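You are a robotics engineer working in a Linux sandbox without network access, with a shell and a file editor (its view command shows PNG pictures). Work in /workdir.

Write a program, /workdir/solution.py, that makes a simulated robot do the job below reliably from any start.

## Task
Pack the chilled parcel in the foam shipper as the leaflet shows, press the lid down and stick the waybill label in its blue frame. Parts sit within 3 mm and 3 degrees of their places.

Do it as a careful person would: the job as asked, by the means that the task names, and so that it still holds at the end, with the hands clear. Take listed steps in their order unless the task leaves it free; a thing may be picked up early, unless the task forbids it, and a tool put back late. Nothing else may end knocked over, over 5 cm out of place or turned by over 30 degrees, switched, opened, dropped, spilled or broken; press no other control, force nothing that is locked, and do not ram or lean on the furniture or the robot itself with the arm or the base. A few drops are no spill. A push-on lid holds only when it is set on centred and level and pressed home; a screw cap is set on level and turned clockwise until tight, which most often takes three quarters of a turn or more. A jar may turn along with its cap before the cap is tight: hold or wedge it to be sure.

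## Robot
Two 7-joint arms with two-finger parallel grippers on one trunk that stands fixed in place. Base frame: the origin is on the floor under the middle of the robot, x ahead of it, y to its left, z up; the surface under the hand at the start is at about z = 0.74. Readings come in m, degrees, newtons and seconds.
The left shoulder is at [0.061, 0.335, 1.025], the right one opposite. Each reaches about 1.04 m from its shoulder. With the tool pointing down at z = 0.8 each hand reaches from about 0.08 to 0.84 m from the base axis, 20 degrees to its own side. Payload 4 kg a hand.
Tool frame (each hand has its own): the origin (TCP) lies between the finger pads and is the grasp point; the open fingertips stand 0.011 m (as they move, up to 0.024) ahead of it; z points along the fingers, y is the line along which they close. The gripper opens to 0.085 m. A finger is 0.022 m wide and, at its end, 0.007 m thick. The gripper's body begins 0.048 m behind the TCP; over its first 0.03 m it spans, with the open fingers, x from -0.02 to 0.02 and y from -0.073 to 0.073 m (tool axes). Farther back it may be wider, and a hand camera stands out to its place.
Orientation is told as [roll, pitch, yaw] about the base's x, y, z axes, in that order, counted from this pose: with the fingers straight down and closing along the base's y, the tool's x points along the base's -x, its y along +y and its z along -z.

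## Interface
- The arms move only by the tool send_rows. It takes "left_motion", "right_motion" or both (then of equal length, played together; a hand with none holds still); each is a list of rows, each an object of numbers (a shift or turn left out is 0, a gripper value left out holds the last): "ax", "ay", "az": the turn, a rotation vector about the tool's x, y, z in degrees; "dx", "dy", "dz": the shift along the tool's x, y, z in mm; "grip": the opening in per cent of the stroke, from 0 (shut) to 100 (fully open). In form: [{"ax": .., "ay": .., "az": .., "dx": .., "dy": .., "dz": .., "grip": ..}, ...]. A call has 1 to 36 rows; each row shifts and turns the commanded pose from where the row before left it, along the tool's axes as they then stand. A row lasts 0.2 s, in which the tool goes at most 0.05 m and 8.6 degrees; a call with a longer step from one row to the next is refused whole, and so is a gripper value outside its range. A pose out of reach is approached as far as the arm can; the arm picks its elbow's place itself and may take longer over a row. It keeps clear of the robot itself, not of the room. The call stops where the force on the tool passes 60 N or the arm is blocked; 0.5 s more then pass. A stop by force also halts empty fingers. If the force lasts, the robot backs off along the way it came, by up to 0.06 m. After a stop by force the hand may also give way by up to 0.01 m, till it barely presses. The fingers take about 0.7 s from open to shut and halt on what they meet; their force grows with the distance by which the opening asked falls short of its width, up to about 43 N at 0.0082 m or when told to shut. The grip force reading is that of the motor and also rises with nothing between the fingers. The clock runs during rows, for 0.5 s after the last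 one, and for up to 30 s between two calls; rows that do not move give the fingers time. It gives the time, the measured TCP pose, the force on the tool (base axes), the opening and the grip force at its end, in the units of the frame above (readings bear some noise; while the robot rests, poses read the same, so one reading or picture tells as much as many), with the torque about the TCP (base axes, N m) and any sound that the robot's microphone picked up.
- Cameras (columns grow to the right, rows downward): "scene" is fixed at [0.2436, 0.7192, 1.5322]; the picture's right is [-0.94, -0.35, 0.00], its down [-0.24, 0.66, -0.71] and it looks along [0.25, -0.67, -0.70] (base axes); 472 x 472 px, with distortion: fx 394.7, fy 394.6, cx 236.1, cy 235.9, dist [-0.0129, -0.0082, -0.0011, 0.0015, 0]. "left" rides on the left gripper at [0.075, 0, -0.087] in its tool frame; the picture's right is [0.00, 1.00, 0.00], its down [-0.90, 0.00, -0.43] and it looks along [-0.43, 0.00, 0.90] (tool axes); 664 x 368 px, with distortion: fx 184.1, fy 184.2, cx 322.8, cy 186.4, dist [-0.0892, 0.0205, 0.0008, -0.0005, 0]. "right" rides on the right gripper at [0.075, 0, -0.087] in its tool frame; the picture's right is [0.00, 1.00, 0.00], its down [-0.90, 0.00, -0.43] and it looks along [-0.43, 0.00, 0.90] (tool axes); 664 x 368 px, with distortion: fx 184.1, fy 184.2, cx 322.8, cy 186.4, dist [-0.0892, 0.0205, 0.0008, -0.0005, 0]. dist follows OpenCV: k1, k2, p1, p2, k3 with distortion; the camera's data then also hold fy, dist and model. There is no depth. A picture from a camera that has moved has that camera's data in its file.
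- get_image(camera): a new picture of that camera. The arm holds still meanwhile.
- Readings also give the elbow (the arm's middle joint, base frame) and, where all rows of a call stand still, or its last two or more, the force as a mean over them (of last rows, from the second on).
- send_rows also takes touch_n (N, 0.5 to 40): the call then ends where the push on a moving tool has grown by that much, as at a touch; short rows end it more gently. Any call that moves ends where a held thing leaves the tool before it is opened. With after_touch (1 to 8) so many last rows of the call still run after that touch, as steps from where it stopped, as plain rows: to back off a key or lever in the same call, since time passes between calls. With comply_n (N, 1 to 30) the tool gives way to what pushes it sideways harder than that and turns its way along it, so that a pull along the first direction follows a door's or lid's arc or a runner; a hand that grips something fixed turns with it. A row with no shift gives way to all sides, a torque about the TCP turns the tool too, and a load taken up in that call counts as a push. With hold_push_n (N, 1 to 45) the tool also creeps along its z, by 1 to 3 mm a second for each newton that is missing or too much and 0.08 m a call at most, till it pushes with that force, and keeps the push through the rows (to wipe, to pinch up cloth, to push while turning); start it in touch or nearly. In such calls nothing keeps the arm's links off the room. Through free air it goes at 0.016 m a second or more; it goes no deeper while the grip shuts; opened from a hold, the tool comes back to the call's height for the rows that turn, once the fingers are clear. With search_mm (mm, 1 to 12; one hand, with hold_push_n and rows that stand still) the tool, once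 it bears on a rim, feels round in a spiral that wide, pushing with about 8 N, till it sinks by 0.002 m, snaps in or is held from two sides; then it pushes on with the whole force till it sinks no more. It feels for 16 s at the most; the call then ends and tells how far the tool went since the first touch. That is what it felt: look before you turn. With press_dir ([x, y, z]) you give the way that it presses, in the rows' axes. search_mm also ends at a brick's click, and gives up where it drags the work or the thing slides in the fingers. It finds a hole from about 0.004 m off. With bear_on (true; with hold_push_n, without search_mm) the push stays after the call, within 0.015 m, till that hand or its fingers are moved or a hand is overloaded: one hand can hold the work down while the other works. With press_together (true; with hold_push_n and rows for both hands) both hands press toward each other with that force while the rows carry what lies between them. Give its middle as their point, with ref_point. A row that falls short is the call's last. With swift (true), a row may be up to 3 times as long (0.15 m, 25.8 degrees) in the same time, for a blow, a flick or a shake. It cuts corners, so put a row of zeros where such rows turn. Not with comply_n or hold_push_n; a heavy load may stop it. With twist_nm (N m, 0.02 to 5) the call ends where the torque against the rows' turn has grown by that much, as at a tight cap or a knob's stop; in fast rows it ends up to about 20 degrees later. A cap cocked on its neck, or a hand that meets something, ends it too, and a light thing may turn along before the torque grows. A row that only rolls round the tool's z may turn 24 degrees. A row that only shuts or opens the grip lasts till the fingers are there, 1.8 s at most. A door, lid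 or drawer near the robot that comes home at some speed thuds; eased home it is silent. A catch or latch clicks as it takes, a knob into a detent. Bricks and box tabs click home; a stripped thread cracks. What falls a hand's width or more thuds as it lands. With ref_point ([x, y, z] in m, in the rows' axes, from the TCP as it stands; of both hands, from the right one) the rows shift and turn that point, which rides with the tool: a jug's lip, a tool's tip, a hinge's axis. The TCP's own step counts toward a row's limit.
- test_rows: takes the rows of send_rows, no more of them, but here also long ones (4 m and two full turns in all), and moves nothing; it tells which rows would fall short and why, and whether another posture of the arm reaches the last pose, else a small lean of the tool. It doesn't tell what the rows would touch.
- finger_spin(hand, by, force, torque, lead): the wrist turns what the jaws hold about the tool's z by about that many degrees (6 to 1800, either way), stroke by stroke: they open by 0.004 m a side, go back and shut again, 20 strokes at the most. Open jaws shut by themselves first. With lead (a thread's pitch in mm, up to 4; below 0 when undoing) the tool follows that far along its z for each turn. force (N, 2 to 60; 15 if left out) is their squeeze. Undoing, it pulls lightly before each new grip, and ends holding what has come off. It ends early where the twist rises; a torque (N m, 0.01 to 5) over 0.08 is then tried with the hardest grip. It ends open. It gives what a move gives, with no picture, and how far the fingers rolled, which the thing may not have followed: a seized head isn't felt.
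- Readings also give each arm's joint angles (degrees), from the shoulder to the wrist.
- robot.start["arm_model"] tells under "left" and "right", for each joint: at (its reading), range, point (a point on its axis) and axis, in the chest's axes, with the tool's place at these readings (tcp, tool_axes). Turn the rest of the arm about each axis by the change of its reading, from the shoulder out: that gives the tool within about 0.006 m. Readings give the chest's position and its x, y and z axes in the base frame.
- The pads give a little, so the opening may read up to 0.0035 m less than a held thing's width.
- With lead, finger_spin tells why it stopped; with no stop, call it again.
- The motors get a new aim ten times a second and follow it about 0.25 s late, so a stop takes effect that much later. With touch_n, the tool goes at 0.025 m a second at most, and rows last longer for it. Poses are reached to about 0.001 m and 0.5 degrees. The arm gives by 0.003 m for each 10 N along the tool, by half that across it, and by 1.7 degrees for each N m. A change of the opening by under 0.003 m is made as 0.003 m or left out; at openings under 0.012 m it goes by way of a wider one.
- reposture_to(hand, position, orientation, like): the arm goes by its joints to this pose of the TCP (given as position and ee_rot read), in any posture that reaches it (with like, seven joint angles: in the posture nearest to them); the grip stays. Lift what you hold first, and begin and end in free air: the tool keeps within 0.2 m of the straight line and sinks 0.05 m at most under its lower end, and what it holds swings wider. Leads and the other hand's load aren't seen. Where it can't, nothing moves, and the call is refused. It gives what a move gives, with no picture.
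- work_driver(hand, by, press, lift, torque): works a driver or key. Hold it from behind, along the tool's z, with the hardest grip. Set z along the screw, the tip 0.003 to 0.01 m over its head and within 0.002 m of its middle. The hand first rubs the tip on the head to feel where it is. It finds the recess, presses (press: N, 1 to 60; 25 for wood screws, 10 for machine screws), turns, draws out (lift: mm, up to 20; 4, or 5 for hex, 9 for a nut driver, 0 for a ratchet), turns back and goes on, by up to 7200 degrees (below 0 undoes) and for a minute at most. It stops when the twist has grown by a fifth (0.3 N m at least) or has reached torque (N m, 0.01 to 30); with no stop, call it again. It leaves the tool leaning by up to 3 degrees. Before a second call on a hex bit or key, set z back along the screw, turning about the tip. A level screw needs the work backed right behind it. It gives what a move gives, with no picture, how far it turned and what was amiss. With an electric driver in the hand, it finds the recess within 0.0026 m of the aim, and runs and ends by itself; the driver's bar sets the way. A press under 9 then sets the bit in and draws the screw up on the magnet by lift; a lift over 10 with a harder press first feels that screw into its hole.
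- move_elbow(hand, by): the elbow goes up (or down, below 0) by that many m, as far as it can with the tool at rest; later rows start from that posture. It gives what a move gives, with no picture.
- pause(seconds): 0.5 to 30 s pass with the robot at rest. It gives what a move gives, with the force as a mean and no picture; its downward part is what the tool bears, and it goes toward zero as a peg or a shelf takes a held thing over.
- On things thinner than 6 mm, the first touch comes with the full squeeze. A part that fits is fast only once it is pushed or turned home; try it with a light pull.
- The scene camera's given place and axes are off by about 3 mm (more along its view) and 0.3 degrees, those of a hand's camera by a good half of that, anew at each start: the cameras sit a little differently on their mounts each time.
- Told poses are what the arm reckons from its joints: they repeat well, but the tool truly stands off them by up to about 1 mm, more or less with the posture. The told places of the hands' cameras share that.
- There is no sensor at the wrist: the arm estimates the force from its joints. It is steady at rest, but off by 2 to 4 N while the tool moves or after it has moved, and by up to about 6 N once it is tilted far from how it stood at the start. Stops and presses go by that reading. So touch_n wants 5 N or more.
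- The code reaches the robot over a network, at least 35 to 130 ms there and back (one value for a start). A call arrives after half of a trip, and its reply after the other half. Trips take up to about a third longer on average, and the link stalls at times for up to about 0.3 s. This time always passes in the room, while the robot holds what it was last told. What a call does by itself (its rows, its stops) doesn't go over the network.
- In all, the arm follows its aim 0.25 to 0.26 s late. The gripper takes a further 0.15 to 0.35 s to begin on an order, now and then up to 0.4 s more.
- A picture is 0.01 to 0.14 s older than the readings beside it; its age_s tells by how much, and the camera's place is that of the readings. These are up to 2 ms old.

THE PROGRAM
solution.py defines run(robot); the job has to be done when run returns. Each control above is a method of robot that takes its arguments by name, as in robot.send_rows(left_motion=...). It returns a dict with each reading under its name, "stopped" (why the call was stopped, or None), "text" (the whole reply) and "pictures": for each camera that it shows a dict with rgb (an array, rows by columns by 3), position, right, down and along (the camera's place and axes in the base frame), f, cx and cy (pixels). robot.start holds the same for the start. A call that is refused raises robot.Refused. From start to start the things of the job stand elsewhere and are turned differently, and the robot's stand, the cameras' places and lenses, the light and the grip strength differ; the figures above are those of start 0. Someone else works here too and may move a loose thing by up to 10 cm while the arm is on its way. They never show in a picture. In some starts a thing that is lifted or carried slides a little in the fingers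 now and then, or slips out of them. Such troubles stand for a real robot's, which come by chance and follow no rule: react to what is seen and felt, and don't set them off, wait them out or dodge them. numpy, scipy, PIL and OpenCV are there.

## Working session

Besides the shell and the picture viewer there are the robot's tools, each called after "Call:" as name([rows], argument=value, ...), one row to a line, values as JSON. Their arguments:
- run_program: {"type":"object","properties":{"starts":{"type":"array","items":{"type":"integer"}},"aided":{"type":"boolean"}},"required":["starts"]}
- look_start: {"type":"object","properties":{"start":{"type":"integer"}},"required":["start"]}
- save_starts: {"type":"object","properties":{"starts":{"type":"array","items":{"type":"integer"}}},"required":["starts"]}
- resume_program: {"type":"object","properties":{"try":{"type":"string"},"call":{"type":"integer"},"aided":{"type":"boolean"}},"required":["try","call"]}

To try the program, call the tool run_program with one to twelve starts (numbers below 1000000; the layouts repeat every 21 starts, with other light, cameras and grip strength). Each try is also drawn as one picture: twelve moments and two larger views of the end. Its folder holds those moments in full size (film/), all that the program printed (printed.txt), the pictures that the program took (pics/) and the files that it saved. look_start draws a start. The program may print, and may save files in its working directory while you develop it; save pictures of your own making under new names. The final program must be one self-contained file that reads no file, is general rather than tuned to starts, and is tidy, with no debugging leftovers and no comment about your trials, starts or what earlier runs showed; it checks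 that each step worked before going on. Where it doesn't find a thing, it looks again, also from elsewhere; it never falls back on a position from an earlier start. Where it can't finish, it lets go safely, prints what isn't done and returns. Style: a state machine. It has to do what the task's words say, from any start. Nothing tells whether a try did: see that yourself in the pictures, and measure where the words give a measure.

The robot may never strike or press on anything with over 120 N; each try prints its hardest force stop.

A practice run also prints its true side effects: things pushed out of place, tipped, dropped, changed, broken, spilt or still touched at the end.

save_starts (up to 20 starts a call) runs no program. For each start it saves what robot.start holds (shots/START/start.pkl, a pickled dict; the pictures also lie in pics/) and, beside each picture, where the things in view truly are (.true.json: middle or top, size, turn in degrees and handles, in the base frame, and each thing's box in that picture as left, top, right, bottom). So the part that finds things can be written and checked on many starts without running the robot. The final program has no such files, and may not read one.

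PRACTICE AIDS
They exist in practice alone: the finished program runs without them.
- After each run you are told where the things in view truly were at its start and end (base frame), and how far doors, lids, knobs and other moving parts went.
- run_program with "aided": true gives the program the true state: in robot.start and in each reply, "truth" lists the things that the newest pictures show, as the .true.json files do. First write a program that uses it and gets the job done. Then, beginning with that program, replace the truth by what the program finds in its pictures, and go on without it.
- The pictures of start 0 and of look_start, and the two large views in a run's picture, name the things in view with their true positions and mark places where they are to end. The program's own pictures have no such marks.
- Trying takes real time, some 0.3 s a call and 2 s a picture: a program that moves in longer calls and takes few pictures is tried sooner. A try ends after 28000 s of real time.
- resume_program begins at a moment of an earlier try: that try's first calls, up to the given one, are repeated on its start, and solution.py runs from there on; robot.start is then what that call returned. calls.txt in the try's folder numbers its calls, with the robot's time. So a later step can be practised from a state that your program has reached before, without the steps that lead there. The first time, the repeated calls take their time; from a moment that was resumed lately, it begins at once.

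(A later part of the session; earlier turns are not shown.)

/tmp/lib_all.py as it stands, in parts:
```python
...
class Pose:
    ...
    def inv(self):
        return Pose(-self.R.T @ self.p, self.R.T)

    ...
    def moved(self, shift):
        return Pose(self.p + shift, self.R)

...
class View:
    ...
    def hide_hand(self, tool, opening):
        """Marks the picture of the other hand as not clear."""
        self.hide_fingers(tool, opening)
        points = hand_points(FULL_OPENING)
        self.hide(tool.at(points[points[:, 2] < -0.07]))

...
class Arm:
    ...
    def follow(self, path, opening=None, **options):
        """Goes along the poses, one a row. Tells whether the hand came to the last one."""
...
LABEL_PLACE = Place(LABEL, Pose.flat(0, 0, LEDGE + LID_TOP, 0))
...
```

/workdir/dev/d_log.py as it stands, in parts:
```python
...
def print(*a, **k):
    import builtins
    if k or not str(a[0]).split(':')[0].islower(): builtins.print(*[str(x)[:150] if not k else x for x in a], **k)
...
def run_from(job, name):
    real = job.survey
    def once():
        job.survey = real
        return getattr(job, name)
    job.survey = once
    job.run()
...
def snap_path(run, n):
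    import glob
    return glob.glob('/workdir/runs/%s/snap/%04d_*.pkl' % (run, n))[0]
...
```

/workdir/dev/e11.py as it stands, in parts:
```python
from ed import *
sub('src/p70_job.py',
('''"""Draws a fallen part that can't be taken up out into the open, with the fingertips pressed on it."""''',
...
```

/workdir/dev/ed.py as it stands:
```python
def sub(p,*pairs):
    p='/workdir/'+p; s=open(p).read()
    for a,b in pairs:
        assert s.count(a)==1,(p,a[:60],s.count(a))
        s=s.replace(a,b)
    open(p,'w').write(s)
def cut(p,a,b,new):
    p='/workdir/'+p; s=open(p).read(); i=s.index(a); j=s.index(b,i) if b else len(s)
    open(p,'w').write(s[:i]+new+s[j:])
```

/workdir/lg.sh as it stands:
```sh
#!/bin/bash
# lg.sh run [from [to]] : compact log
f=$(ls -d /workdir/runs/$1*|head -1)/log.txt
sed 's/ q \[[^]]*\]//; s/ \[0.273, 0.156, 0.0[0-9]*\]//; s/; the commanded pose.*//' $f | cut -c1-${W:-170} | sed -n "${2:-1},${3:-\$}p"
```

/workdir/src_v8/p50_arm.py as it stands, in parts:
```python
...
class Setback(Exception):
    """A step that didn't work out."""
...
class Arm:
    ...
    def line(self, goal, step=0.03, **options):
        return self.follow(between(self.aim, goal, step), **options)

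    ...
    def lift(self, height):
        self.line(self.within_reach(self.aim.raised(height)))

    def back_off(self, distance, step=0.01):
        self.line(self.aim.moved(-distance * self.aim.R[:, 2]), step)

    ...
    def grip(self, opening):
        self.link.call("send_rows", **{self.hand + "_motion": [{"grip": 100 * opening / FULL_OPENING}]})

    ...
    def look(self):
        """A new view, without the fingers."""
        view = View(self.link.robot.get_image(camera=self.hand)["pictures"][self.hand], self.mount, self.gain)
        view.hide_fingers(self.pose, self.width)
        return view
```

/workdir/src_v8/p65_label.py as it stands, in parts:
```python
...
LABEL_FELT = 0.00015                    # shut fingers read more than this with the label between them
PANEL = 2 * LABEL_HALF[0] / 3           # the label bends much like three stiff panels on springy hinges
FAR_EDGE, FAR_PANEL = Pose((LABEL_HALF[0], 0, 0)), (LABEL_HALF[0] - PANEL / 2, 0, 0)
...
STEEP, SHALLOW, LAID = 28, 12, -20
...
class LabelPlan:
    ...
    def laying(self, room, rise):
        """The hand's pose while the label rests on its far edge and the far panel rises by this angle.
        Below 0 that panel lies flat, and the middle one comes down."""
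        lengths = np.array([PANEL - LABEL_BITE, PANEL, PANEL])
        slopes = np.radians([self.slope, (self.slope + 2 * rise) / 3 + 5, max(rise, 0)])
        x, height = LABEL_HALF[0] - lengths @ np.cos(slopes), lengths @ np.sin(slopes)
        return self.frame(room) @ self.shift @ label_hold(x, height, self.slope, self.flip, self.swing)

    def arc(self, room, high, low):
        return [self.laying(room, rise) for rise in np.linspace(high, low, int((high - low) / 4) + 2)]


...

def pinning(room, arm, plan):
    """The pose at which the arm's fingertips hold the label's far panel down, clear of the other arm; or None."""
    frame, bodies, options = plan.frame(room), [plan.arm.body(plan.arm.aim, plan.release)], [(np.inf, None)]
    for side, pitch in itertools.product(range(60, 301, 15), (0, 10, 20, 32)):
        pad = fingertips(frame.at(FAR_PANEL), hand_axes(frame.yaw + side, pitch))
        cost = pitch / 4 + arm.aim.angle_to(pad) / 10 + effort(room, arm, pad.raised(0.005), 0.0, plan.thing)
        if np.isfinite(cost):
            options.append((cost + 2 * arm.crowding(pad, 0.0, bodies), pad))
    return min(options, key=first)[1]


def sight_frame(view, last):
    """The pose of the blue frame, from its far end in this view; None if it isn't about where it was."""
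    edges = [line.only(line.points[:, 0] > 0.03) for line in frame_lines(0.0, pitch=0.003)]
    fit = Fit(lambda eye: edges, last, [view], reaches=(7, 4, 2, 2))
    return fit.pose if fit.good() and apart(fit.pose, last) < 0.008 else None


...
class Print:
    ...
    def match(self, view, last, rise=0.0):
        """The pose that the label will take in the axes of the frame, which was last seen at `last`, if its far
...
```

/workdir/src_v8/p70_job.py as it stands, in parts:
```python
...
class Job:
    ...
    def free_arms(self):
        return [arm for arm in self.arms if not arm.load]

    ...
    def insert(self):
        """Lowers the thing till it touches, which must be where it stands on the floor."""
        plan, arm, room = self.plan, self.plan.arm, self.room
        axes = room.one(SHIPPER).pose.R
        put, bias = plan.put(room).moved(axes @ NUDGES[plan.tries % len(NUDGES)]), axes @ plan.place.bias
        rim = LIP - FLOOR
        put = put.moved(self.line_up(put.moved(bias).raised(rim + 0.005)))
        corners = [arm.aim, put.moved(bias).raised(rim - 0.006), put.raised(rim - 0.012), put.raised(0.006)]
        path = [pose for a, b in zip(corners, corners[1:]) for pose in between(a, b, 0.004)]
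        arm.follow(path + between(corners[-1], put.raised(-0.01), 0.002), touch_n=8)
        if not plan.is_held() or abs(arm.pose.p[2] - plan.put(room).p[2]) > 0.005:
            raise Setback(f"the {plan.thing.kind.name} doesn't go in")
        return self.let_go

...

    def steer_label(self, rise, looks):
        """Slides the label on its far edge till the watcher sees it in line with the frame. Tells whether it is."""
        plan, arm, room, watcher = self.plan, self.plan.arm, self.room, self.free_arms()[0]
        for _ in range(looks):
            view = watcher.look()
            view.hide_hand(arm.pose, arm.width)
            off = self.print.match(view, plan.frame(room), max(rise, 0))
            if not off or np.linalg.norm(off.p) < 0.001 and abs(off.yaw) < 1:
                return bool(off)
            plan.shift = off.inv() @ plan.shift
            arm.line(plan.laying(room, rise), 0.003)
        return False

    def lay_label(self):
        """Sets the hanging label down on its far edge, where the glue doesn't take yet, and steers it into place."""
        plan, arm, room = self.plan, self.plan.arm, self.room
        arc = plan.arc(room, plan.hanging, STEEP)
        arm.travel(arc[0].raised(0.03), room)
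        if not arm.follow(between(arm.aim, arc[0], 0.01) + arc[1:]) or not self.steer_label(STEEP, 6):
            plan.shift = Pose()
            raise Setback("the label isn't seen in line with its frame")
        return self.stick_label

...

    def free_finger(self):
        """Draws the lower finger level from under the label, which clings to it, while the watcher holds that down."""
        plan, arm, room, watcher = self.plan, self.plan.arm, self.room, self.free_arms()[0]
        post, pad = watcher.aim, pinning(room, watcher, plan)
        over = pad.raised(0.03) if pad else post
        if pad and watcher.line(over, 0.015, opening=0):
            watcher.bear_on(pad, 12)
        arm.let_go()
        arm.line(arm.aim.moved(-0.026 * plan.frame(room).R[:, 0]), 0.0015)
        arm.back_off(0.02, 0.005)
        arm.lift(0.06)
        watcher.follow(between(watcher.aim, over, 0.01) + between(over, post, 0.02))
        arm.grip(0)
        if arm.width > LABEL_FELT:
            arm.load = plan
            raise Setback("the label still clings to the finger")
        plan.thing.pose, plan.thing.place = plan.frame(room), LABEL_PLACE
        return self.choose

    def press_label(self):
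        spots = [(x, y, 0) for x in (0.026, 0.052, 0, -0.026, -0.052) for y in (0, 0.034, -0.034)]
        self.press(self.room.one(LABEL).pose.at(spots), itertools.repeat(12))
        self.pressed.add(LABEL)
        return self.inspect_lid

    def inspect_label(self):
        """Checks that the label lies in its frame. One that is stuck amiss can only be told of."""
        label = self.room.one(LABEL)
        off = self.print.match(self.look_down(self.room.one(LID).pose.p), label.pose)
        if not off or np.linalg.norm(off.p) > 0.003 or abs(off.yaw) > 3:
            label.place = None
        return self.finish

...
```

```bash
cd /workdir; cp src_v7/p50_arm.py src/p50_arm.py; cd dev; python3 - <<'E'
from ed import *
cut('src/p65_label.py','def pinning(','def sight_frame(','')
cut('src/p70_job.py','    def steer_label(','    def lay_label(','''    def watch_label(self, rise):
        """Where the watcher sees the label in the axes of the frame, or None."""
        arm, view = self.plan.arm, self.arms[self.arms[0] is self.plan.arm].look()
        view.hide_hand(arm.pose, arm.width)
        return self.print.match(view, self.plan.frame(self.room), rise)

    def steer_label(self, rise, looks):
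        """Slides the label on its far edge till the watcher sees it in line with the frame. Tells whether it is."""
        plan = self.plan
        for _ in range(looks):
            off = self.watch_label(rise)
            if not off or np.linalg.norm(off.p) < 0.001 and abs(off.yaw) < 1:
                return bool(off)
            plan.shift = off.inv() @ plan.shift
            plan.arm.line(plan.laying(self.room, rise), 0.003)
        return False

''')
cut('src/p70_job.py','    def free_finger(','    def press_label(','''    def free_finger(self):
        """Draws the lower finger level from under the label, which clings to it. If the label comes along,
        the fingers take it again."""
        plan, arm, frame = self.plan, self.plan.arm, self.plan.frame(self.room)
        arm.grip(plan.release)
        for _ in range(6):
            arm.line(arm.aim.moved(-0.0045 * frame.R[:, 0]), 0.0015)
            off = self.watch_label(0)
            if off and off.p[0] < -0.003:
                break
        else:
            arm.back_off(0.02, 0.005)
            arm.lift(0.06)
        arm.grip(0)
        if arm.width > LABEL_FELT:
            raise Setback("the label clings to the finger")
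        arm.load, plan.thing.pose, plan.thing.place = None, frame, LABEL_PLACE
        return self.choose

''')
E
cd ..; grep -n "free_arms\|self.arms\[" src/p70_job.py | head -40
```

```text
34:    def free_arms(self):
40:        self.arms[1].retire(self.room)
45:        arm, poses = easiest_views(self.room, self.free_arms(), spot, again)
65:        arm = self.use(self.free_arms()[0])
83:        for arm in sorted(self.free_arms(), key=lambda arm: -abs(arm.pose.p[1])):
163:        room, shipper, arms = self.room, self.room.one(SHIPPER).pose, self.free_arms()
180:        plan = drag_plan(self.room, self.free_arms(), self.sought)
364:        arm, pads = easiest_press(self.room, self.free_arms(), spots)
416:        plan, room, watcher = self.plan, self.room, self.free_arms()[0]
429:        arm, view = self.plan.arm, self.arms[self.arms[0] is self.plan.arm].look()
529:        plan, arm, room, watcher = self.plan, self.use(self.plan.arm), self.room, self.free_arms()[0]
```

```bash
cd /workdir/dev; python3 - <<'E'
from ed import *
sub('src/p70_job.py',
('arm, view = self.plan.arm, self.arms[self.arms[0] is self.plan.arm].look()','arm, view = self.plan.arm, self.free_arms()[0].look()'),
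('if not off or np.linalg.norm(off.p) < 0.001 and abs(off.yaw) < 1:','if not off or is_within(off, 0.001, 1):'),
('if off and off.p[0] < -0.003:','if off and not is_within(off, *TOLERANCE):'),
('if not off or np.linalg.norm(off.p) > 0.003 or abs(off.yaw) > 3:','if not off or not is_within(off, *TOLERANCE):'),
('''        plan, arm, room = self.plan, self.plan.arm, self.room
        arm.follow(plan.arc(room, STEEP, SHALLOW))''','''        plan, arm, room = self.plan, self.plan.arm, self.room
        arm.follow(plan.arc(room, STEEP, SHALLOW))'''),
)
sub('src/p65_label.py',
('def sight_frame(','''def is_within(off, distance, angle):
    return np.linalg.norm(off.p) < distance and abs(off.yaw) < angle


def sight_frame('''),
('PANEL = 2 *','TOLERANCE = (0.003, 3)                  # how far the label may lie off its place, in m and degrees\nPANEL = 2 *'),
)
E
cat > x45.py <<'E'
RESUME = (snap_path('082_start72', 343), 'stick_label')
def HOOK(job, spy):
    spy.n = 349
    job.plan.arm.aim = job.plan.arm.pose
    g = job.plan.arm.grip
    def once(o):
        del job.plan.arm.grip
    job.plan.arm.grip = once
    run_from(job, 'free_finger')
E
cd ..; grep -n TOLERANCE src/*.py; ./mk.sh dev/x45.py
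```

```text
src/p65_label.py:8:TOLERANCE = (0.003, 3)                  # how far the label may lie off its place, in m and degrees
src/p70_job.py:470:            if off and not is_within(off, *TOLERANCE):
src/p70_job.py:491:        if not off or not is_within(off, *TOLERANCE):
```

Call:
resume_program(try="082_start72", call=349, aided=true)

```text
start 72: the program ran to its end; ended at 792 s after 188 calls; force stops 0; side effects: none; picture: runs/095_start72/film.png
truly, at the start (base frame, m): foam shipper middle [0.397, -0.002, 0.771], turned 4.0 degrees; long divider middle [0.763, -0.02, 0.767], turned -90.0 degrees; short divider middle [0.725, -0.02, 0.767], turned -90.0 degrees; short divider middle [0.687, -0.02, 0.767], turned -90.0 degrees; chilli sauce bottle middle [0.34, -0.158, 0.779], turned 86.0 degrees; honey bottle middle [0.607, -0.15, 0.779], turned -146.0 degrees; chilli sauce bottle middle [0.609, -0.4, 0.779], turned -125.0 degrees; chilli sauce bottle middle [0.46, -0.381, 0.779], turned -177.0 degrees; honey bottle middle [0.512, -0.234, 0.779], turned 153.0 degrees; chilli sauce bottle middle [0.459, -0.143, 0.779], turned -68.0 degrees; ice brick middle [0.385, 0.226, 0.774], turned 61.0 degrees; ice brick middle [0.713, 0.382, 0.774], turned -1.0 degrees; ice brick middle [0.646, 0.362, 0.774], turned -121.0 degrees; ice brick middle [0.848, 0.337, 0.774], turned -26.0 degrees; foam lid middle [0.603, 0.227, 0.777], turned -8.0 degrees; waybill label middle [0.731, -0.292, 0.815], turned -89.0 degrees
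truly, at the end (base frame, m): foam shipper middle [0.41, -0.003, 0.771], turned 4.0 degrees; foam lid middle [0.41, -0.004, 0.831], turned 4.0 degrees; waybill label middle [0.411, -0.004, 0.85], turned 94.0 degrees; platen roller middle [0.495, -0.57, 0.755], turned -90.0 degrees; print head middle [0.555, -0.55, 0.765], turned -90.0 degrees; post cap middle [0.355, 0.589, 0.747], turned -90.0 degrees; code plate middle [0.475, 0.62, 0.763], turned -90.0 degrees; shelf divider middle [0.59, 0.592, 0.768], turned -90.0 degrees; post cap middle [0.355, 0.645, 0.747], turned -90.0 degrees; roll cover middle [0.66, -0.545, 0.785], turned -90.0 degrees; shelf divider middle [0.59, 0.632, 0.768], turned -90.0 degrees; post cap middle [0.355, 0.701, 0.747], turned -90.0 degrees; shelf divider middle [0.59, 0.672, 0.768], turned -90.0 degrees; code plate middle [0.475, 0.724, 0.763], turned -90.0 degrees; shelf divider middle [0.59, 0.712, 0.768], turned -90.0 degrees; shelf divider middle [0.59, 0.752, 0.768], turned -90.0 degrees
The parcel is packed, shut and labelled.
```

```bash
cd /workdir; W=170 ./lg.sh 095_start72 | grep -v "fit\[" | head -120
```

```text
== free_finger #349 t526.5 
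  #350 t528.1 send_ r n5 [0.452, 0.001, 0.8983] F [0.9, 0.5, 1.7] w 0.0119 0.1 
  #351 pic left | label-lid [4.1, 0.7, 38.0] yaw 0.0 tilt 14 z [0.85, 0.889] lid tilt 0 | lid true-believed [1.4, -0.2, -0.0]
     match [-0.5, -0.4, -0.0, 1.9] 0.91
  #352 t530.0 send_ r n5 [0.4564, 0.001, 0.898] F [0.9, 0.0, 1.6] w 0.0119 0.1 
  #353 pic left | label-lid [2.1, 0.9, 38.0] yaw -1.0 tilt 18 z [0.85, 0.889] lid tilt 0 | lid true-believed [1.4, -0.2, -0.0]
     match [-1.2, 0.6, -0.5, 4.0] 0.89
  #354 t532.0 send_ r n5 [0.4599, 0.0013, 0.8979] F [0.6, 0.4, 1.8] w 0.0119 0.1 
  #355 pic left | label-lid [-2.0, 0.1, 38.0] yaw -1.0 tilt 18 z [0.85, 0.889] lid tilt 0 | lid true-believed [1.4, -0.2, -0.0]
     match [-4.9, -0.2, -0.5, 4.5] 0.89
  #356 t533.6 send_ r n1 [0.4575, 0.0018, 0.8974] F [-2.8, 0.7, 1.7] w 0.0003 35.2 
!! setback the label clings to the finger
== recover #356 t533.6 
  #357 t536.2 send_ r n12 [0.4599, 0.0014, 0.994] F [1.6, 0.8, 0.7] w 0.0003 34.8 right hand out of reach, approached as far as the arm can: row 9 (row 9: joint 6 at its 
  #358 t537.2 send_ l n2 [0.3407, 0.1857, 0.9089] F [-0.2, -0.4, 1.4] w 0.0851 0.1 
== inspect_lid #358 t537.2 
  #359 test right hand would fall short: row 1, 2 (row 1: joint 6 at its end (1 is at the shoulder); short by 0.01 m and 1.0 degrees; another posture of the arm reaches t
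  #360 test right hand would fall short: row 1, 2, 3, 4, 13, 14, 15, 16, 17, 18, 19, 20, 21 (row 1: joint 6 at its end (1 is at the shoulder); short by 0.027 m and 0.0 de
  #361 t538.3 send_ r n4 [0.4602, 0.0008, 1.001] F [1.2, 0.5, 0.7] w 0.0003 35.5 right hand out of reach, approached as far as the arm can: row 1 (row 1: joint 6 at its e
  #362 t542.0 repos r n0 [0.4199, -0.4505, 1.0743] F [1.6, 1.0, -0.8] w 0.0003 35.0 
  #363 t543.3 send_ r n3 [0.4198, -0.4497, 1.0199] F [1.1, 1.0, -1.0] w 0.0003 35.0 
  #365 t546.1 send_ l n8 [0.3946, 0.0289, 0.9442] F [-0.2, 1.2, 0.2] w 0.0851 0.1 
  #366 pic left | label-lid [18.2, 448.8, 117.0] yaw 86.0 tilt 90 z [0.883, 1.013] lid tilt 0 | lid true-believed [11.4, -0.2, -0.0]
  #368 t548.9 send_ l n9 [0.3354, 0.155, 0.9238] F [0.7, -0.2, 1.3] w 0.0851 0.1 
  #369 pic left | label-lid [18.2, 448.8, 117.0] yaw 86.0 tilt 90 z [0.883, 1.013] lid tilt 0 | lid true-believed [11.4, -0.2, -0.0]
  #371 t551.2 send_ l n6 [0.4003, 0.0045, 0.9627] F [-0.8, 0.2, -0.7] w 0.0851 0.0 
  #372 pic left | label-lid [18.2, 448.8, 117.0] yaw 86.0 tilt 90 z [0.883, 1.013] lid tilt 0 | lid true-believed [11.4, -0.2, -0.0]
  #374 t553.3 send_ l n6 [0.5634, 0.0235, 0.9238] F [-0.8, 0.2, 1.5] w 0.0851 0.0 
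  #375 pic left | label-lid [18.2, 448.8, 117.0] yaw 86.0 tilt 90 z [0.883, 1.013] lid tilt 0 | lid true-believed [11.4, -0.2, -0.0]
== choose #375 t553.3 
== post_watcher #375 t553.3 
  #377 t557.9 send_ l n7 [0.4007, 0.1831, 0.9098] F [0.1, -1.6, 1.1] w 0.0851 0.1 
  #378 pic left | label-lid [19.5, 448.8, 117.0] yaw 86.0 tilt 90 z [0.883, 1.013] lid tilt 0 | lid true-believed [0.4, -1.1, -0.0]
== lay_label #378 t557.9 
  #380 t562.6 send_ r n19 [0.4007, -0.0014, 1.0028] F [2.1, 0.3, 1.0] w 0.0003 35.6 
  #381 t566.6 send_ r n17 [0.4442, 0.0011, 0.9396] F [1.4, 0.8, 1.7] w 0.0003 35.5 
  #382 pic left | label-lid [15.0, -1.1, 61.0] yaw -1.0 tilt 41 z [0.85, 0.934] lid tilt 0 | lid true-believed [0.4, -1.1, -0.0]
     match [-1.8, -1.2, -0.1, 26.6] 0.92
  #383 t567.9 send_ r n2 [0.4423, -0.0004, 0.9402] F [1.6, 0.8, 1.7] w 0.0003 35.4 
  #384 pic left | label-lid [16.0, -0.2, 61.0] yaw -1.0 tilt 42 z [0.85, 0.935] lid tilt 0 | lid true-believed [0.4, -1.1, -0.0]
     match [-0.6, 0.1, 0.0, 26.6] 0.91
== stick_label #384 t567.9 
  #385 t570.3 send_ r n7 [0.4514, 0.0003, 0.9222] F [1.4, 1.1, 1.8] w 0.0003 35.9 
  #386 pic left | label-lid [12.0, 0.1, 53.0] yaw -1.0 tilt 31 z [0.85, 0.917] lid tilt 0 | lid true-believed [0.4, -1.1, -0.0]
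     match [-0.8, 0.5, -0.3, 10.4] 0.9
  #387 t573.5 send_ r n11 [0.4578, 0.0004, 0.8983] F [2.3, 0.9, 1.6] w 0.0003 35.3 
== free_finger #387 t573.5 
  #388 t574.8 send_ r n1 [0.4581, 0.0008, 0.8979] F [2.2, 0.6, 0.9] w 0.0119 0.1 
  #389 t576.2 send_ r n4 [0.4624, 0.0013, 0.8982] F [1.4, 0.7, 0.4] w 0.0119 0.1 
  #390 pic left | label-lid [5.0, -0.4, 39.0] yaw -1.0 tilt 18 z [0.85, 0.89] lid tilt 0 | lid true-believed [0.4, -1.1, -0.0]
     match [1.1, 0.4, -0.5, 3.0] 0.89
  #391 t578.0 send_ r n4 [0.4664, 0.0013, 0.8984] F [1.7, -0.2, 1.2] w 0.0119 0.0 
  #392 pic left | label-lid [1.0, -0.1, 39.0] yaw -1.0 tilt 18 z [0.85, 0.89] lid tilt 0 | lid true-believed [0.4, -1.1, -0.0]
     match [-2.4, -0.5, -1.0, 4.9] 0.89
  #393 t579.8 send_ r n4 [0.4709, 0.0019, 0.8981] F [1.4, 0.5, 1.5] w 0.0119 0.1 
  #394 pic left | label-lid [-3.1, -0.8, 39.0] yaw -1.0 tilt 18 z [0.85, 0.89] lid tilt 0 | lid true-believed [0.4, -1.1, -0.0]
     match [-7.2, -1.3, -0.9, 4.3] 0.9
  #395 t581.4 send_ r n1 [0.471, 0.0018, 0.8984] F [2.0, 0.7, 1.8] w 0.0003 35.0 
!! setback the label clings to the finger
== recover #395 t581.4 
  #396 t582.4 send_ l n2 [0.4007, 0.1832, 0.9099] F [0.0, -1.1, 1.2] w 0.0851 0.0 
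  #397 t584.9 send_ r n12 [0.4721, 0.0015, 0.98] F [1.4, 0.9, 1.4] w 0.0003 35.3 right hand out of reach, approached as far as the arm can: row 8 (row 8: joint 6 at its e
== inspect_lid #397 t584.9 
  #398 test right hand would fall short: row 1, 2 (row 1: joint 6 at its end (1 is at the shoulder); short by 0.016 m and 1.0 degrees; another posture of the arm reaches 
  #399 test right hand would fall short: row 1, 2, 3, 4, 13, 14, 15, 16, 17, 18, 19, 20, 21 (row 1: joint 6 at its end (1 is at the shoulder); short by 0.038 m and 1.0 de
  #400 t586.0 send_ r n5 [0.4713, 0.0007, 0.9881] F [1.4, 1.0, 0.8] w 0.0003 35.7 right hand out of reach, approached as far as the arm can: row 1 (row 1: joint 6 at its 
  #401 t589.9 repos r n0 [0.4198, -0.4507, 1.0746] F [1.3, 0.4, 0.7] w 0.0003 35.7 
  #402 t591.1 send_ r n3 [0.4203, -0.4503, 1.0204] F [0.4, 0.9, 0.1] w 0.0003 35.2 
  #404 t593.6 send_ l n8 [0.4139, 0.0292, 0.9441] F [-0.3, 0.3, 0.6] w 0.0851 0.0 
  #405 pic left | label-lid [63.7, 449.6, 106.0] yaw 86.0 tilt 90 z [0.882, 1.013] lid tilt 7 | lid true-believed [45.4, 2.9, 11.0]
  #407 t595.9 send_ l n7 [0.3463, 0.1563, 0.9241] F [1.1, -1.1, 1.6] w 0.0851 0.1 
  #408 pic left | label-lid [64.7, 449.5, 105.0] yaw 86.0 tilt 90 z [0.882, 1.013] lid tilt 7 | lid true-believed [45.4, 2.9, 11.0]
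  #410 t598.0 send_ l n6 [0.411, 0.0053, 0.963] F [-0.3, 0.5, 0.7] w 0.0851 0.1 
  #411 pic left | label-lid [64.7, 449.5, 105.0] yaw 86.0 tilt 90 z [0.882, 1.013] lid tilt 7 | lid true-believed [45.4, 2.9, 11.0]
  #413 t600.2 send_ l n6 [0.5743, 0.0239, 0.9239] F [0.3, -0.2, 0.4] w 0.0851 0.0 
  #414 pic left | label-lid [64.7, 449.5, 105.0] yaw 86.0 tilt 90 z [0.882, 1.013] lid tilt 7 | lid true-believed [45.4, 2.9, 11.0]
!! setback the lid isn't seated
== recover #414 t600.2 
  #415 t603.5 send_ l n2 [0.5743, 0.0236, 0.9281] F [0.6, -0.5, -0.1] w 0.0851 0.0 
  #416 t604.8 send_ r n4 [0.4202, -0.4498, 1.0498] F [0.1, 0.9, -1.0] w 0.0003 35.5 
== choose #416 t604.8 
== approach #416 t604.8 lid left pitch 0 lean 0 depth 17 cost 0
  #418 t606.0 send_ r n2 [0.4201, -0.4496, 1.0201] F [0.8, 0.6, 0.4] w 0.0003 35.4 
  #420 t611.1 send_ l n22 [0.5596, 0.0097, 0.9059] F [0.7, 0.7, 0.6] w 0.0851 0.1 
  #421 pic left | true-believed base [-0.6, -0.4, 0.0] yaw -0.0 tilt 7 | shipper [-0.6, -1.1] -0.1
== take #421 t611.1 
  #422 t612.2 send_ l n2 [0.5575, 0.0094, 0.8935] F [1.2, -1.1, 0.5] w 0.0851 0.0 
  #423 t614.0 send_ l n6 [0.5577, 0.0099, 0.8702] F [0.2, 0.6, 1.1] w 0.0851 0.0 
  #424 t615.9 send_ l n1 [0.5572, 0.01, 0.8705] F [1.1, 0.4, 0.7] w 0.07 42.5 
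  #425 t616.9 send_ l n2 [0.5572, 0.01, 0.8704] F [1.1, 0.6, 1.1] w 0.07 43.1 
  #426 t618.3 send_ l n4 [0.5602, 0.0095, 0.8909] F [0.0, 0.4, 0.6] w 0.07 43.0 
== carry #426 t618.3 
  #428 t620.4 send_ l n7 [0.5177, -0.1332, 0.9326] F [1.4, 0.3, 0.9] w 0.07 43.1 
  #429 pic left | true-believed tool [1.1, -0.2, -0.3] yaw 0.0 tilt 1 | shipper [-0.6, -1.1] -0.1
== set_lid #429 t620.4 
  #430 t622.4 send_ l n6 [0.5066, 0.0062, 0.9348] F [-0.9, -0.6, 0.6] w 0.07 42.4 
  #431 t624.0 send_ l n5 [0.507, 0.0059, 0.9193] F [-1.2, 0.5, 0.1] w 0.07 42.2 
  #432 t628.0 send_ l n17 [0.5072, 0.0057, 0.873] F [1.2, -1.0, 1.8] w 0.07 43.1 
== let_go #432 t628.0 
     LETGO [-0.4, -0.5, 0.4]
  #433 t629.2 send_ l n1 [0.5069, 0.0057, 0.8731] F [0.3, -0.6, 0.4] w 0.0851 0.0 
  #434 t630.9 send_ l n5 [0.5068, 0.0066, 0.9284] F [-0.5, -0.2, 0.8] w 0.0851 0.1 
  #435 t631.6 send_ l n1 [0.5067, 0.0066, 0.9279] F [-0.3, -0.3, 0.6] w 0.0851 0.1 
== inspect_lid #435 t631.6 
  #437 t633.1 send_ l n4 [0.3764, -0.0024, 0.944] F [0.5, -1.6, 0.2] w 0.0851 0.1 
  #438 pic left | label-lid [17.2, 448.9, 116.0] yaw 86.0 tilt 90 z [0.882, 1.013] lid tilt 0 | lid true-believed [0.4, 0.0, -0.0]
== choose #438 t633.1 
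== press_lid #438 t633.1 
  #440 t635.1 send_ l n3 [0.4071, -0.0003, 0.9044] F [-0.6, -0.9, 0.2] w 0.0 34.4 
  #441 t636.9 send_ l n6 [0.4064, -0.0006, 0.8761] F [-0.1, -0.4, 0.8] w 0.0 34.4 
  #442 t639.5 send_ l n10 [0.4086, -0.0021, 0.862] F [-4.9, 4.1, 34.7] w 0.0 32.9 
  #443 t641.1 send_ l n5 [0.4063, -0.0005, 0.8902] F [0.1, 0.2, -1.0] w 0.0 34.4 
  #444 t642.7 send_ l n5 [0.3468, -0.006, 0.8765] F [0.4, 0.2, 0.1] w 0.0 34.3 
  #445 t645.3 send_ l n10 [0.347, -0.0065, 0.8634] F [-2.0, -0.4, 17.4] w 0.0 32.8 
  #446 t646.9 send_ l n5 [0.3472, -0.0063, 0.9009] F [0.0, 0.5, 0.1] w 0.0 34.9 
  #447 t649.1 send_ l n8 [0.4654, 0.0043, 0.8757] F [-1.4, -0.2, 1.2] w 0.0 34.2 
  #448 t651.7 send_ l n10 [0.4675, 0.0037, 0.8633] F [-1.8, 0.9, 18.1] w 0.0 33.2 
  #449 t653.3 send_ l n5 [0.4657, 0.0043, 0.8996] F [0.1, -0.1, 0.6] w 0.0 34.7 
== inspect_lid #449 t653.3 
  #451 t654.8 send_ l n4 [0.3758, -0.0029, 0.9434] F [-0.6, 0.1, 1.5] w 0.0848 0.0 
```

View /workdir/runs/095_start72/film.png

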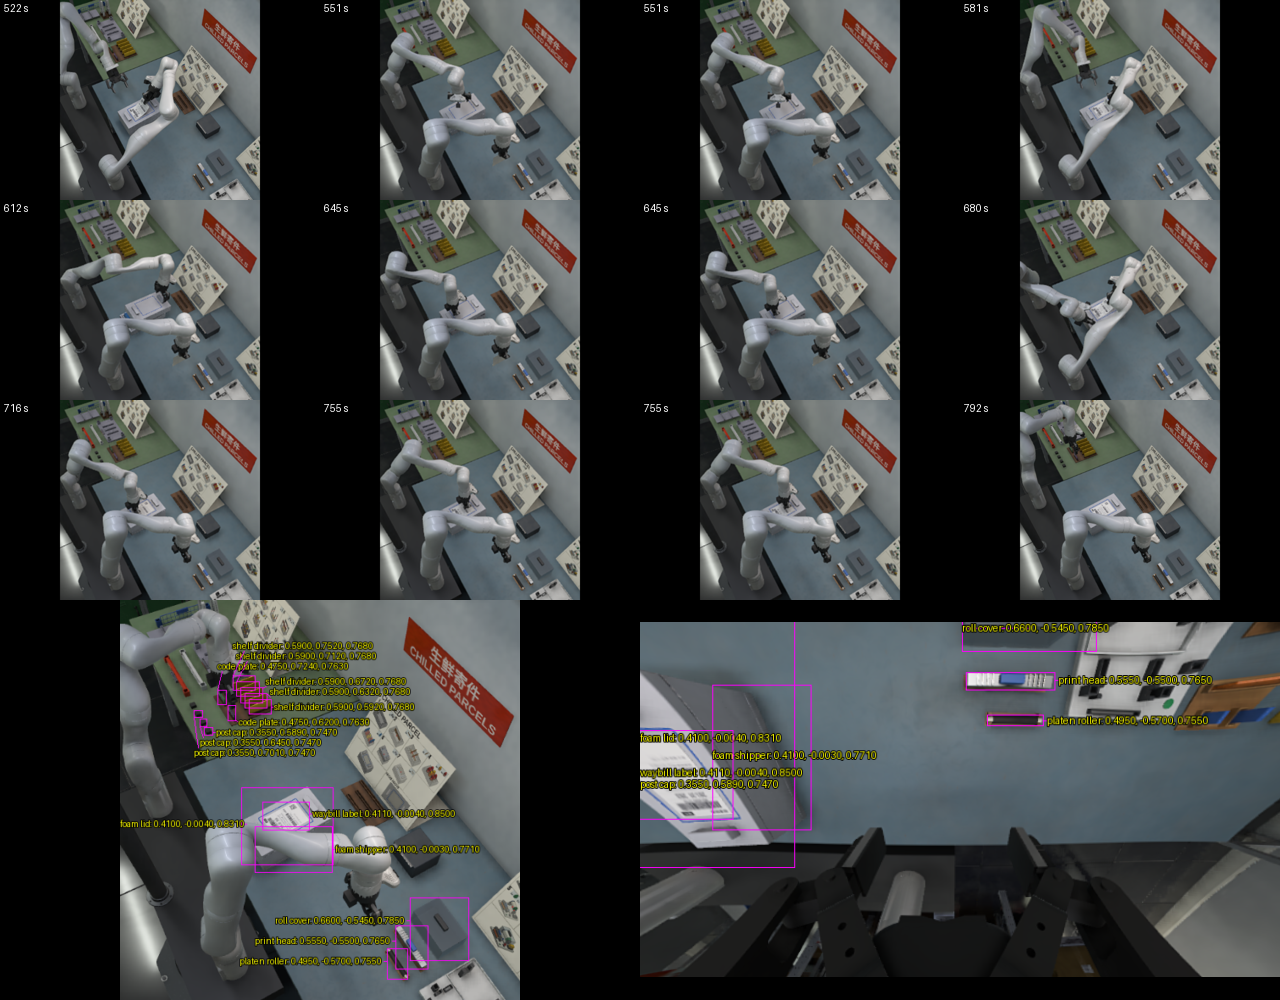

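```bash
cd /workdir; W=170 ./lg.sh 095_start72 | grep -v "fit\[" | sed -n '120,175p'; for r in 093 084 094; do echo $r; W=170 ./lg.sh ${r}_start72 | grep -v "fit\[" | head -24; done
```

```text
  #451 t654.8 send_ l n4 [0.3758, -0.0029, 0.9434] F [-0.6, 0.1, 1.5] w 0.0848 0.0 
  #452 pic left | label-lid [19.4, 448.8, 116.0] yaw 86.0 tilt 90 z [0.882, 1.013] lid tilt 0 | lid true-believed [0.6, -0.0, -0.0]
== choose #452 t654.8 
== post_watcher #452 t654.8 
  #454 t658.2 send_ l n8 [0.2641, -0.0719, 0.9295] F [-0.6, 0.0, 0.2] w 0.0848 0.0 
  #455 pic left | label-lid [17.5, 448.9, 116.0] yaw 86.0 tilt 90 z [0.882, 1.013] lid tilt 0 | lid true-believed [0.4, -0.4, -0.0]
== lay_label #455 t658.2 
  #457 t662.8 send_ r n19 [0.3976, -0.0032, 1.0026] F [1.4, 1.0, 1.7] w 0.0003 35.2 
  #458 t666.8 send_ r n17 [0.4409, -0.0005, 0.9404] F [1.0, 1.1, 1.2] w 0.0003 35.4 
  #459 pic left | label-lid [18.0, -0.3, 61.0] yaw -1.0 tilt 42 z [0.85, 0.934] lid tilt 0 | lid true-believed [0.4, -0.4, -0.0]
     match [1.6, 0.0, -0.8, 26.0] 0.97
  #460 t668.2 send_ r n2 [0.4425, 0.0001, 0.9399] F [1.4, 0.0, 1.7] w 0.0003 35.2 
  #461 pic left | label-lid [16.1, 0.8, 61.0] yaw 0.0 tilt 41 z [0.85, 0.934] lid tilt 0 | lid true-believed [0.4, -0.4, -0.0]
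     match [0.2, 0.1, 0.0, 25.5] 0.97
== stick_label #461 t668.2 
  #462 t670.7 send_ r n7 [0.4519, 0.0008, 0.9221] F [1.6, 0.7, 1.8] w 0.0003 35.1 
  #463 pic left | label-lid [11.0, 0.2, 52.0] yaw 0.0 tilt 31 z [0.85, 0.916] lid tilt 0 | lid true-believed [0.4, -0.4, -0.0]
     match [-0.9, -0.0, 0.2, 10.2] 0.98
  #464 t674.0 send_ r n11 [0.4583, 0.0009, 0.8982] F [1.4, 0.6, 0.5] w 0.0003 35.6 
== free_finger #464 t674.0 
  #465 t675.2 send_ r n1 [0.4583, 0.0009, 0.8983] F [1.4, 0.5, 0.4] w 0.0119 0.0 
  #466 t676.6 send_ r n4 [0.4622, 0.0012, 0.8982] F [0.8, 1.4, 1.6] w 0.0119 0.0 
  #467 pic left | label-lid [4.0, -0.3, 38.0] yaw 0.0 tilt 12 z [0.85, 0.889] lid tilt 0 | lid true-believed [1.4, -1.4, -0.0]
     match [-0.5, -0.4, 0.2, 2.6] 0.98
  #468 t678.3 send_ r n4 [0.4667, 0.0013, 0.8981] F [1.5, 1.5, 1.3] w 0.0119 0.1 
  #469 pic left | label-lid [4.1, 0.7, 37.0] yaw 0.0 tilt 15 z [0.85, 0.887] lid tilt 0 | lid true-believed [2.4, -0.4, -0.0]
     match [-0.4, -0.4, 0.3, 2.8] 0.98
  #470 t680.1 send_ r n4 [0.4712, 0.0018, 0.8985] F [1.0, 1.1, 1.4] w 0.0119 0.1 
  #471 pic left | label-lid [3.1, 0.8, 36.0] yaw 0.0 tilt 14 z [0.85, 0.883] lid tilt 0 | lid true-believed [2.4, -0.4, -0.0]
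     match [-0.5, -0.4, 0.3, 2.8] 0.98
  #472 t681.9 send_ r n4 [0.4757, 0.003, 0.8977] F [0.7, 0.9, 1.2] w 0.0119 0.1 
  #473 pic left | label-lid [2.0, -0.1, 33.0] yaw 0.0 tilt 11 z [0.85, 0.878] lid tilt 0 | lid true-believed [2.4, -0.4, -0.0]
     match [-0.5, -0.4, 0.3, 2.7] 0.98
  #474 t683.7 send_ r n4 [0.4796, 0.0029, 0.8981] F [1.0, 0.4, 1.3] w 0.0119 0.1 
  #475 pic left | label-lid [0.0, 0.0, 19.0] yaw 0.0 tilt 0 z [0.85, 0.85] lid tilt 0 | lid true-believed [2.4, -0.4, -0.0]
     match [-0.5, -0.4, 0.3, 0.7] 0.98
  #476 t685.5 send_ r n4 [0.4841, 0.0037, 0.8976] F [1.6, 0.8, 1.5] w 0.0119 0.1 
  #477 pic left | label-lid [0.0, 0.0, 19.0] yaw 0.0 tilt 0 z [0.85, 0.85] lid tilt 0 | lid true-believed [2.4, -0.4, -0.0]
     match [-0.4, -0.4, 0.2, 0.7] 0.98
  #478 t687.5 send_ r n5 [0.4955, 0.004, 0.9149] F [0.8, 0.3, 0.8] w 0.0119 0.1 
  #479 t688.8 send_ r n4 [0.4957, 0.003, 0.9364] F [1.0, 0.7, 2.2] w 0.0119 0.0 right hand out of reach, approached as far as the arm can: row 2 (row 2: joint 6 at its en
  #480 t690.0 send_ r n1 [0.4957, 0.003, 0.9362] F [1.1, 0.7, 2.1] w 0.0 34.8 
== choose #480 t690.0 
== press_label #480 t690.0 
  #482 t694.4 send_ r n17 [0.4196, -0.4509, 1.0183] F [1.4, 0.7, 0.3] w 0.0851 0.2 
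  #484 t696.6 send_ l n8 [0.3808, -0.0021, 0.9035] F [-0.1, -1.0, 0.4] w 0.0 31.9 
  #485 t698.5 send_ l n6 [0.3809, -0.0025, 0.8758] F [-0.5, -1.1, 0.1] w 0.0 31.9 
  #486 t701.0 send_ l n10 [0.3812, -0.0035, 0.874] F [-2.7, -0.1, 11.7] w 0.0 32.5 
  #487 t702.5 send_ l n4 [0.3803, -0.0023, 0.9037] F [0.5, -0.9, -0.2] w 0.0 31.7 
  #488 t704.3 send_ l n6 [0.3837, -0.0372, 0.8759] F [-0.6, -0.1, 1.3] w 0.0 31.9 
  #489 t706.9 send_ l n10 [0.384, -0.0378, 0.8678] F [-2.7, -1.1, 10.0] w 0.0 31.9 
  #490 t708.4 send_ l n4 [0.3835, -0.0371, 0.9036] F [0.5, -0.7, 1.2] w 0.0 31.3 
  #491 t710.4 send_ l n7 [0.3783, 0.0312, 0.8762] F [-0.3, -0.4, 0.2] w 0.0 31.4 
  #492 t713.0 send_ l n10 [0.3791, 0.0307, 0.8673] F [-0.7, 0.7, 11.3] w 0.0 32.4 
  #493 t714.4 send_ l n4 [0.3795, 0.0307, 0.9033] F [-0.7, -0.8, 0.6] w 0.0 32.3 
  #494 t716.4 send_ l n7 [0.3537, -0.0044, 0.8764] F [-0.6, -0.8, 0.4] w 0.0 31.7 
093
slope 56 aim-pose [-0.1, -0.2, 0.4]
  #348 t525.1 send_ r n11 [0.4476, 0.0004, 0.8974] F [2.2, 1.6, 2.6] w 0.0003 35.8 
  #349 t526.2 send_ r n1 [0.4476, 0.0004, 0.8975] F [1.9, 1.9, 1.9] w 0.0119 0.1 
  #350 t530.7 send_ r n19 [0.4732, 0.0027, 0.8981] F [1.0, 0.7, 1.2] w 0.0119 0.1 
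-- draw
  #351 pic left | label-lid [-0.9, 1.1, 19.0] yaw -1.0 tilt 0 z [0.85, 0.85] lid tilt 0 | lid true-believed [1.4, -0.2, -0.0]
     match [-0.2, -0.4, -0.0, 0.0] 0.89
  #352 t532.9 send_ r n6 [0.4843, 0.0031, 0.9148] F [1.4, 1.9, 1.2] w 0.0119 0.0 
  #353 t535.2 send_ r n3 [0.4841, 0.0028, 0.9586] F [1.4, 2.4, 1.2] w 0.0119 0.0 right hand out of reach, approached as far as the arm can: row 2 (row 2: joint 6 at its e
-- lift
  #354 pic left | label-lid [-0.9, 1.1, 19.0] yaw -1.0 tilt 0 z [0.85, 0.85] lid tilt 0 | lid true-believed [1.4, -0.2, -0.0]
     match [-0.2, -0.1, -0.2, -0.1] 0.89
== end t535.2
084
-- laid
  #349 pic left | label-lid [8.1, 1.4, 40.0] yaw 0.0 tilt 5 z [0.85, 0.892] lid tilt 0 | lid true-believed [0.4, -0.2, -0.0]
     truth waybill label [0.389, -0.003, 0.871] yaw 94.0 tilt 5 [0.85, 0.892] [0.092, 0.13, 0.0]
  #350 t526.6 send_ r n1 [0.4478, 0.0001, 0.8979] F [1.7, 1.5, 1.6] w 0.0119 0.1 
-- open
  #351 pic left | label-lid [6.1, 0.6, 38.0] yaw -1.0 tilt 5 z [0.85, 0.889] lid tilt 0 | lid true-believed [1.4, -0.2, -0.0]
     truth waybill label [0.392, -0.002, 0.869] yaw 93.0 tilt 5 [0.85, 0.889] [0.092, 0.13, 0.0]
  #352 t529.3 send_ r n10 [0.4605, 0.0014, 0.8979] F [1.4, 0.0, 2.0] w 0.0119 0.1 
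-- draw
  #353 pic left | label-lid [2.1, 0.9, 35.0] yaw 0.0 tilt 13 z [0.85, 0.882] lid tilt 0 | lid true-believed [1.4, -0.2, -0.0]
     truth waybill label [0.396, -0.002, 0.866] yaw 94.0 tilt 13 [0.85, 0.882] [0.092, 0.13, 0.0]
  #354 t532.1 send_ r n10 [0.4733, 0.0022, 0.8979] F [0.8, 0.8, 0.9] w 0.0119 0.1 
-- draw
  #355 pic left | label-lid [-1.0, 0.1, 19.0] yaw 0.0 tilt 0 z [0.85, 0.85] lid tilt 0 | lid true-believed [1.4, -0.2, -0.0]
     truth waybill label [0.399, -0.001, 0.85] yaw 94.0 tilt 0 [0.85, 0.85] [0.092, 0.13, 0.0]
  #356 t533.8 send_ r n5 [0.4847, 0.0031, 0.9151] F [1.0, 1.2, 0.5] w 0.0119 0.1 
-- back
  #357 pic left | label-lid [-1.0, 0.1, 19.0] yaw 0.0 tilt 0 z [0.85, 0.85] lid tilt 0 | lid true-believed [1.4, -0.2, -0.0]
     truth waybill label [0.399, -0.001, 0.85] yaw 94.0 tilt 0 [0.85, 0.85] [0.092, 0.13, 0.0]
  #358 t536.3 send_ r n3 [0.4852, 0.0025, 0.9591] F [1.3, 0.2, 0.4] w 0.0119 0.0 right hand out of reach, approached as far as the arm can: row 2 (row 2: joint 6 at its e
-- lift
  #359 pic left | label-lid [-1.0, 0.1, 19.0] yaw 0.0 tilt 0 z [0.85, 0.85] lid tilt 0 | lid true-believed [1.4, -0.2, -0.0]
     truth waybill label [0.399, -0.001, 0.85] yaw 94.0 tilt 0 [0.85, 0.85] [0.092, 0.13, 0.0]
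== end t536.3
094
-- open
  #350 pic left | label-lid [7.0, -0.5, 38.0] yaw -1.0 tilt 6 z [0.85, 0.889] lid tilt 0 | lid true-believed [1.4, -1.2, -0.0]
     match [-0.5, -0.4, 0.0, 1.8] 0.89
  #351 t528.5 send_ r n5 [0.452, 0.001, 0.8983] F [1.1, 0.8, 2.0] w 0.0119 0.1 
-- draw
  #352 pic left | label-lid [5.1, 0.7, 38.0] yaw 0.0 tilt 13 z [0.85, 0.889] lid tilt 0 | lid true-believed [1.4, -0.2, -0.0]
     match [-0.3, -0.4, -0.2, 1.7] 0.91
  #353 t530.4 send_ r n5 [0.4561, 0.0013, 0.8978] F [0.9, 1.2, 1.1] w 0.0119 0.1 
-- draw
  #354 pic left | label-lid [2.1, 0.9, 38.0] yaw -1.0 tilt 18 z [0.85, 0.889] lid tilt 0 | lid true-believed [1.4, -0.2, -0.0]
     match [-1.2, 0.5, -0.7, 4.0] 0.88
  #355 t532.4 send_ r n5 [0.46, 0.0014, 0.8979] F [1.2, 0.6, 1.0] w 0.0119 0.1 
-- draw
  #356 pic left | label-lid [-2.0, 0.1, 38.0] yaw -1.0 tilt 18 z [0.85, 0.889] lid tilt 0 | lid true-believed [1.4, -0.2, -0.0]
     match [-5.2, -0.2, -0.4, 4.4] 0.88
  #357 t534.4 send_ r n5 [0.4649, 0.0013, 0.8981] F [0.3, 1.1, 1.2] w 0.0119 0.0 
-- draw
  #358 pic left | label-lid [-7.0, 0.5, 38.0] yaw -1.0 tilt 18 z [0.85, 0.889] lid tilt 0 | lid true-believed [1.4, -0.2, -0.0]
     match [-9.9, -0.3, -0.8, 5.3] 0.89
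  #359 t536.3 send_ r n5 [0.4688, 0.0017, 0.8981] F [0.9, 0.7, 1.7] w 0.0119 0.0 
-- draw
  #360 pic left | label-lid [-11.0, -0.2, 38.0] yaw -1.0 tilt 18 z [0.85, 0.889] lid tilt 0 | lid true-believed [1.4, -0.2, -0.0]
     match [-14.1, -0.7, -0.9, 4.7] 0.89
  #361 t538.3 send_ r n5 [0.4736, 0.0021, 0.8977] F [1.5, 0.8, 1.9] w 0.0119 0.0 
```

```bash
cd /workdir/runs; for d in */; do f=$d/log.txt; [ -f $f ] || continue; l=$(grep -A12 "^== inspect_label" $f | grep "label-lid" | head -1 | sed 's/.*label-lid//; s/| lid true.*//'); [ -n "$l" ] && echo "$d $l"; done | awk '{gsub(/[\[\],]/," "); if ($2>2.2||$2<-2.2||$3>2.2||$3<-2.2||$4!=19.0) print}'; echo; grep -l "Not done" */printed.txt
```

```text
034_start27/   3.0  0.9  19.0  yaw -1.0 tilt 0 z  0.85  0.85  lid tilt 0 
045_start43/   4.0  0.1  19.0  yaw 0.0 tilt 0 z  0.85  0.85  lid tilt 0 
045_start51/   4.1  0.7  19.0  yaw -1.0 tilt 0 z  0.849  0.851  lid tilt 0 
045_start53/   -52.6  30.6  81.0  yaw 0.0 tilt 106 z  0.85  0.975  lid tilt 0 
082_start76/   -4.0  -0.3  19.0  yaw 0.0 tilt 0 z  0.85  0.85  lid tilt 0 

032_start27/printed.txt
041_start21/printed.txt
041_start22/printed.txt
041_start24/printed.txt
041_start29/printed.txt
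041_start30/printed.txt
041_start31/printed.txt
041_start32/printed.txt
041_start33/printed.txt
041_start35/printed.txt
041_start37/printed.txt
041_start39/printed.txt
041_start40/printed.txt
043_start22/printed.txt
043_start33/printed.txt
045_start42/printed.txt
045_start43/printed.txt
045_start44/printed.txt
045_start46/printed.txt
045_start51/printed.txt
045_start52/printed.txt
045_start53/printed.txt
046_start53/printed.txt
069_start55/printed.txt
069_start58/printed.txt
069_start61/printed.txt
069_start63/printed.txt
072_start86/printed.txt
073_start10/printed.txt
073_start19/printed.txt
075_start7/printed.txt
081_start97/printed.txt
082_start72/printed.txt
082_start76/printed.txt
```

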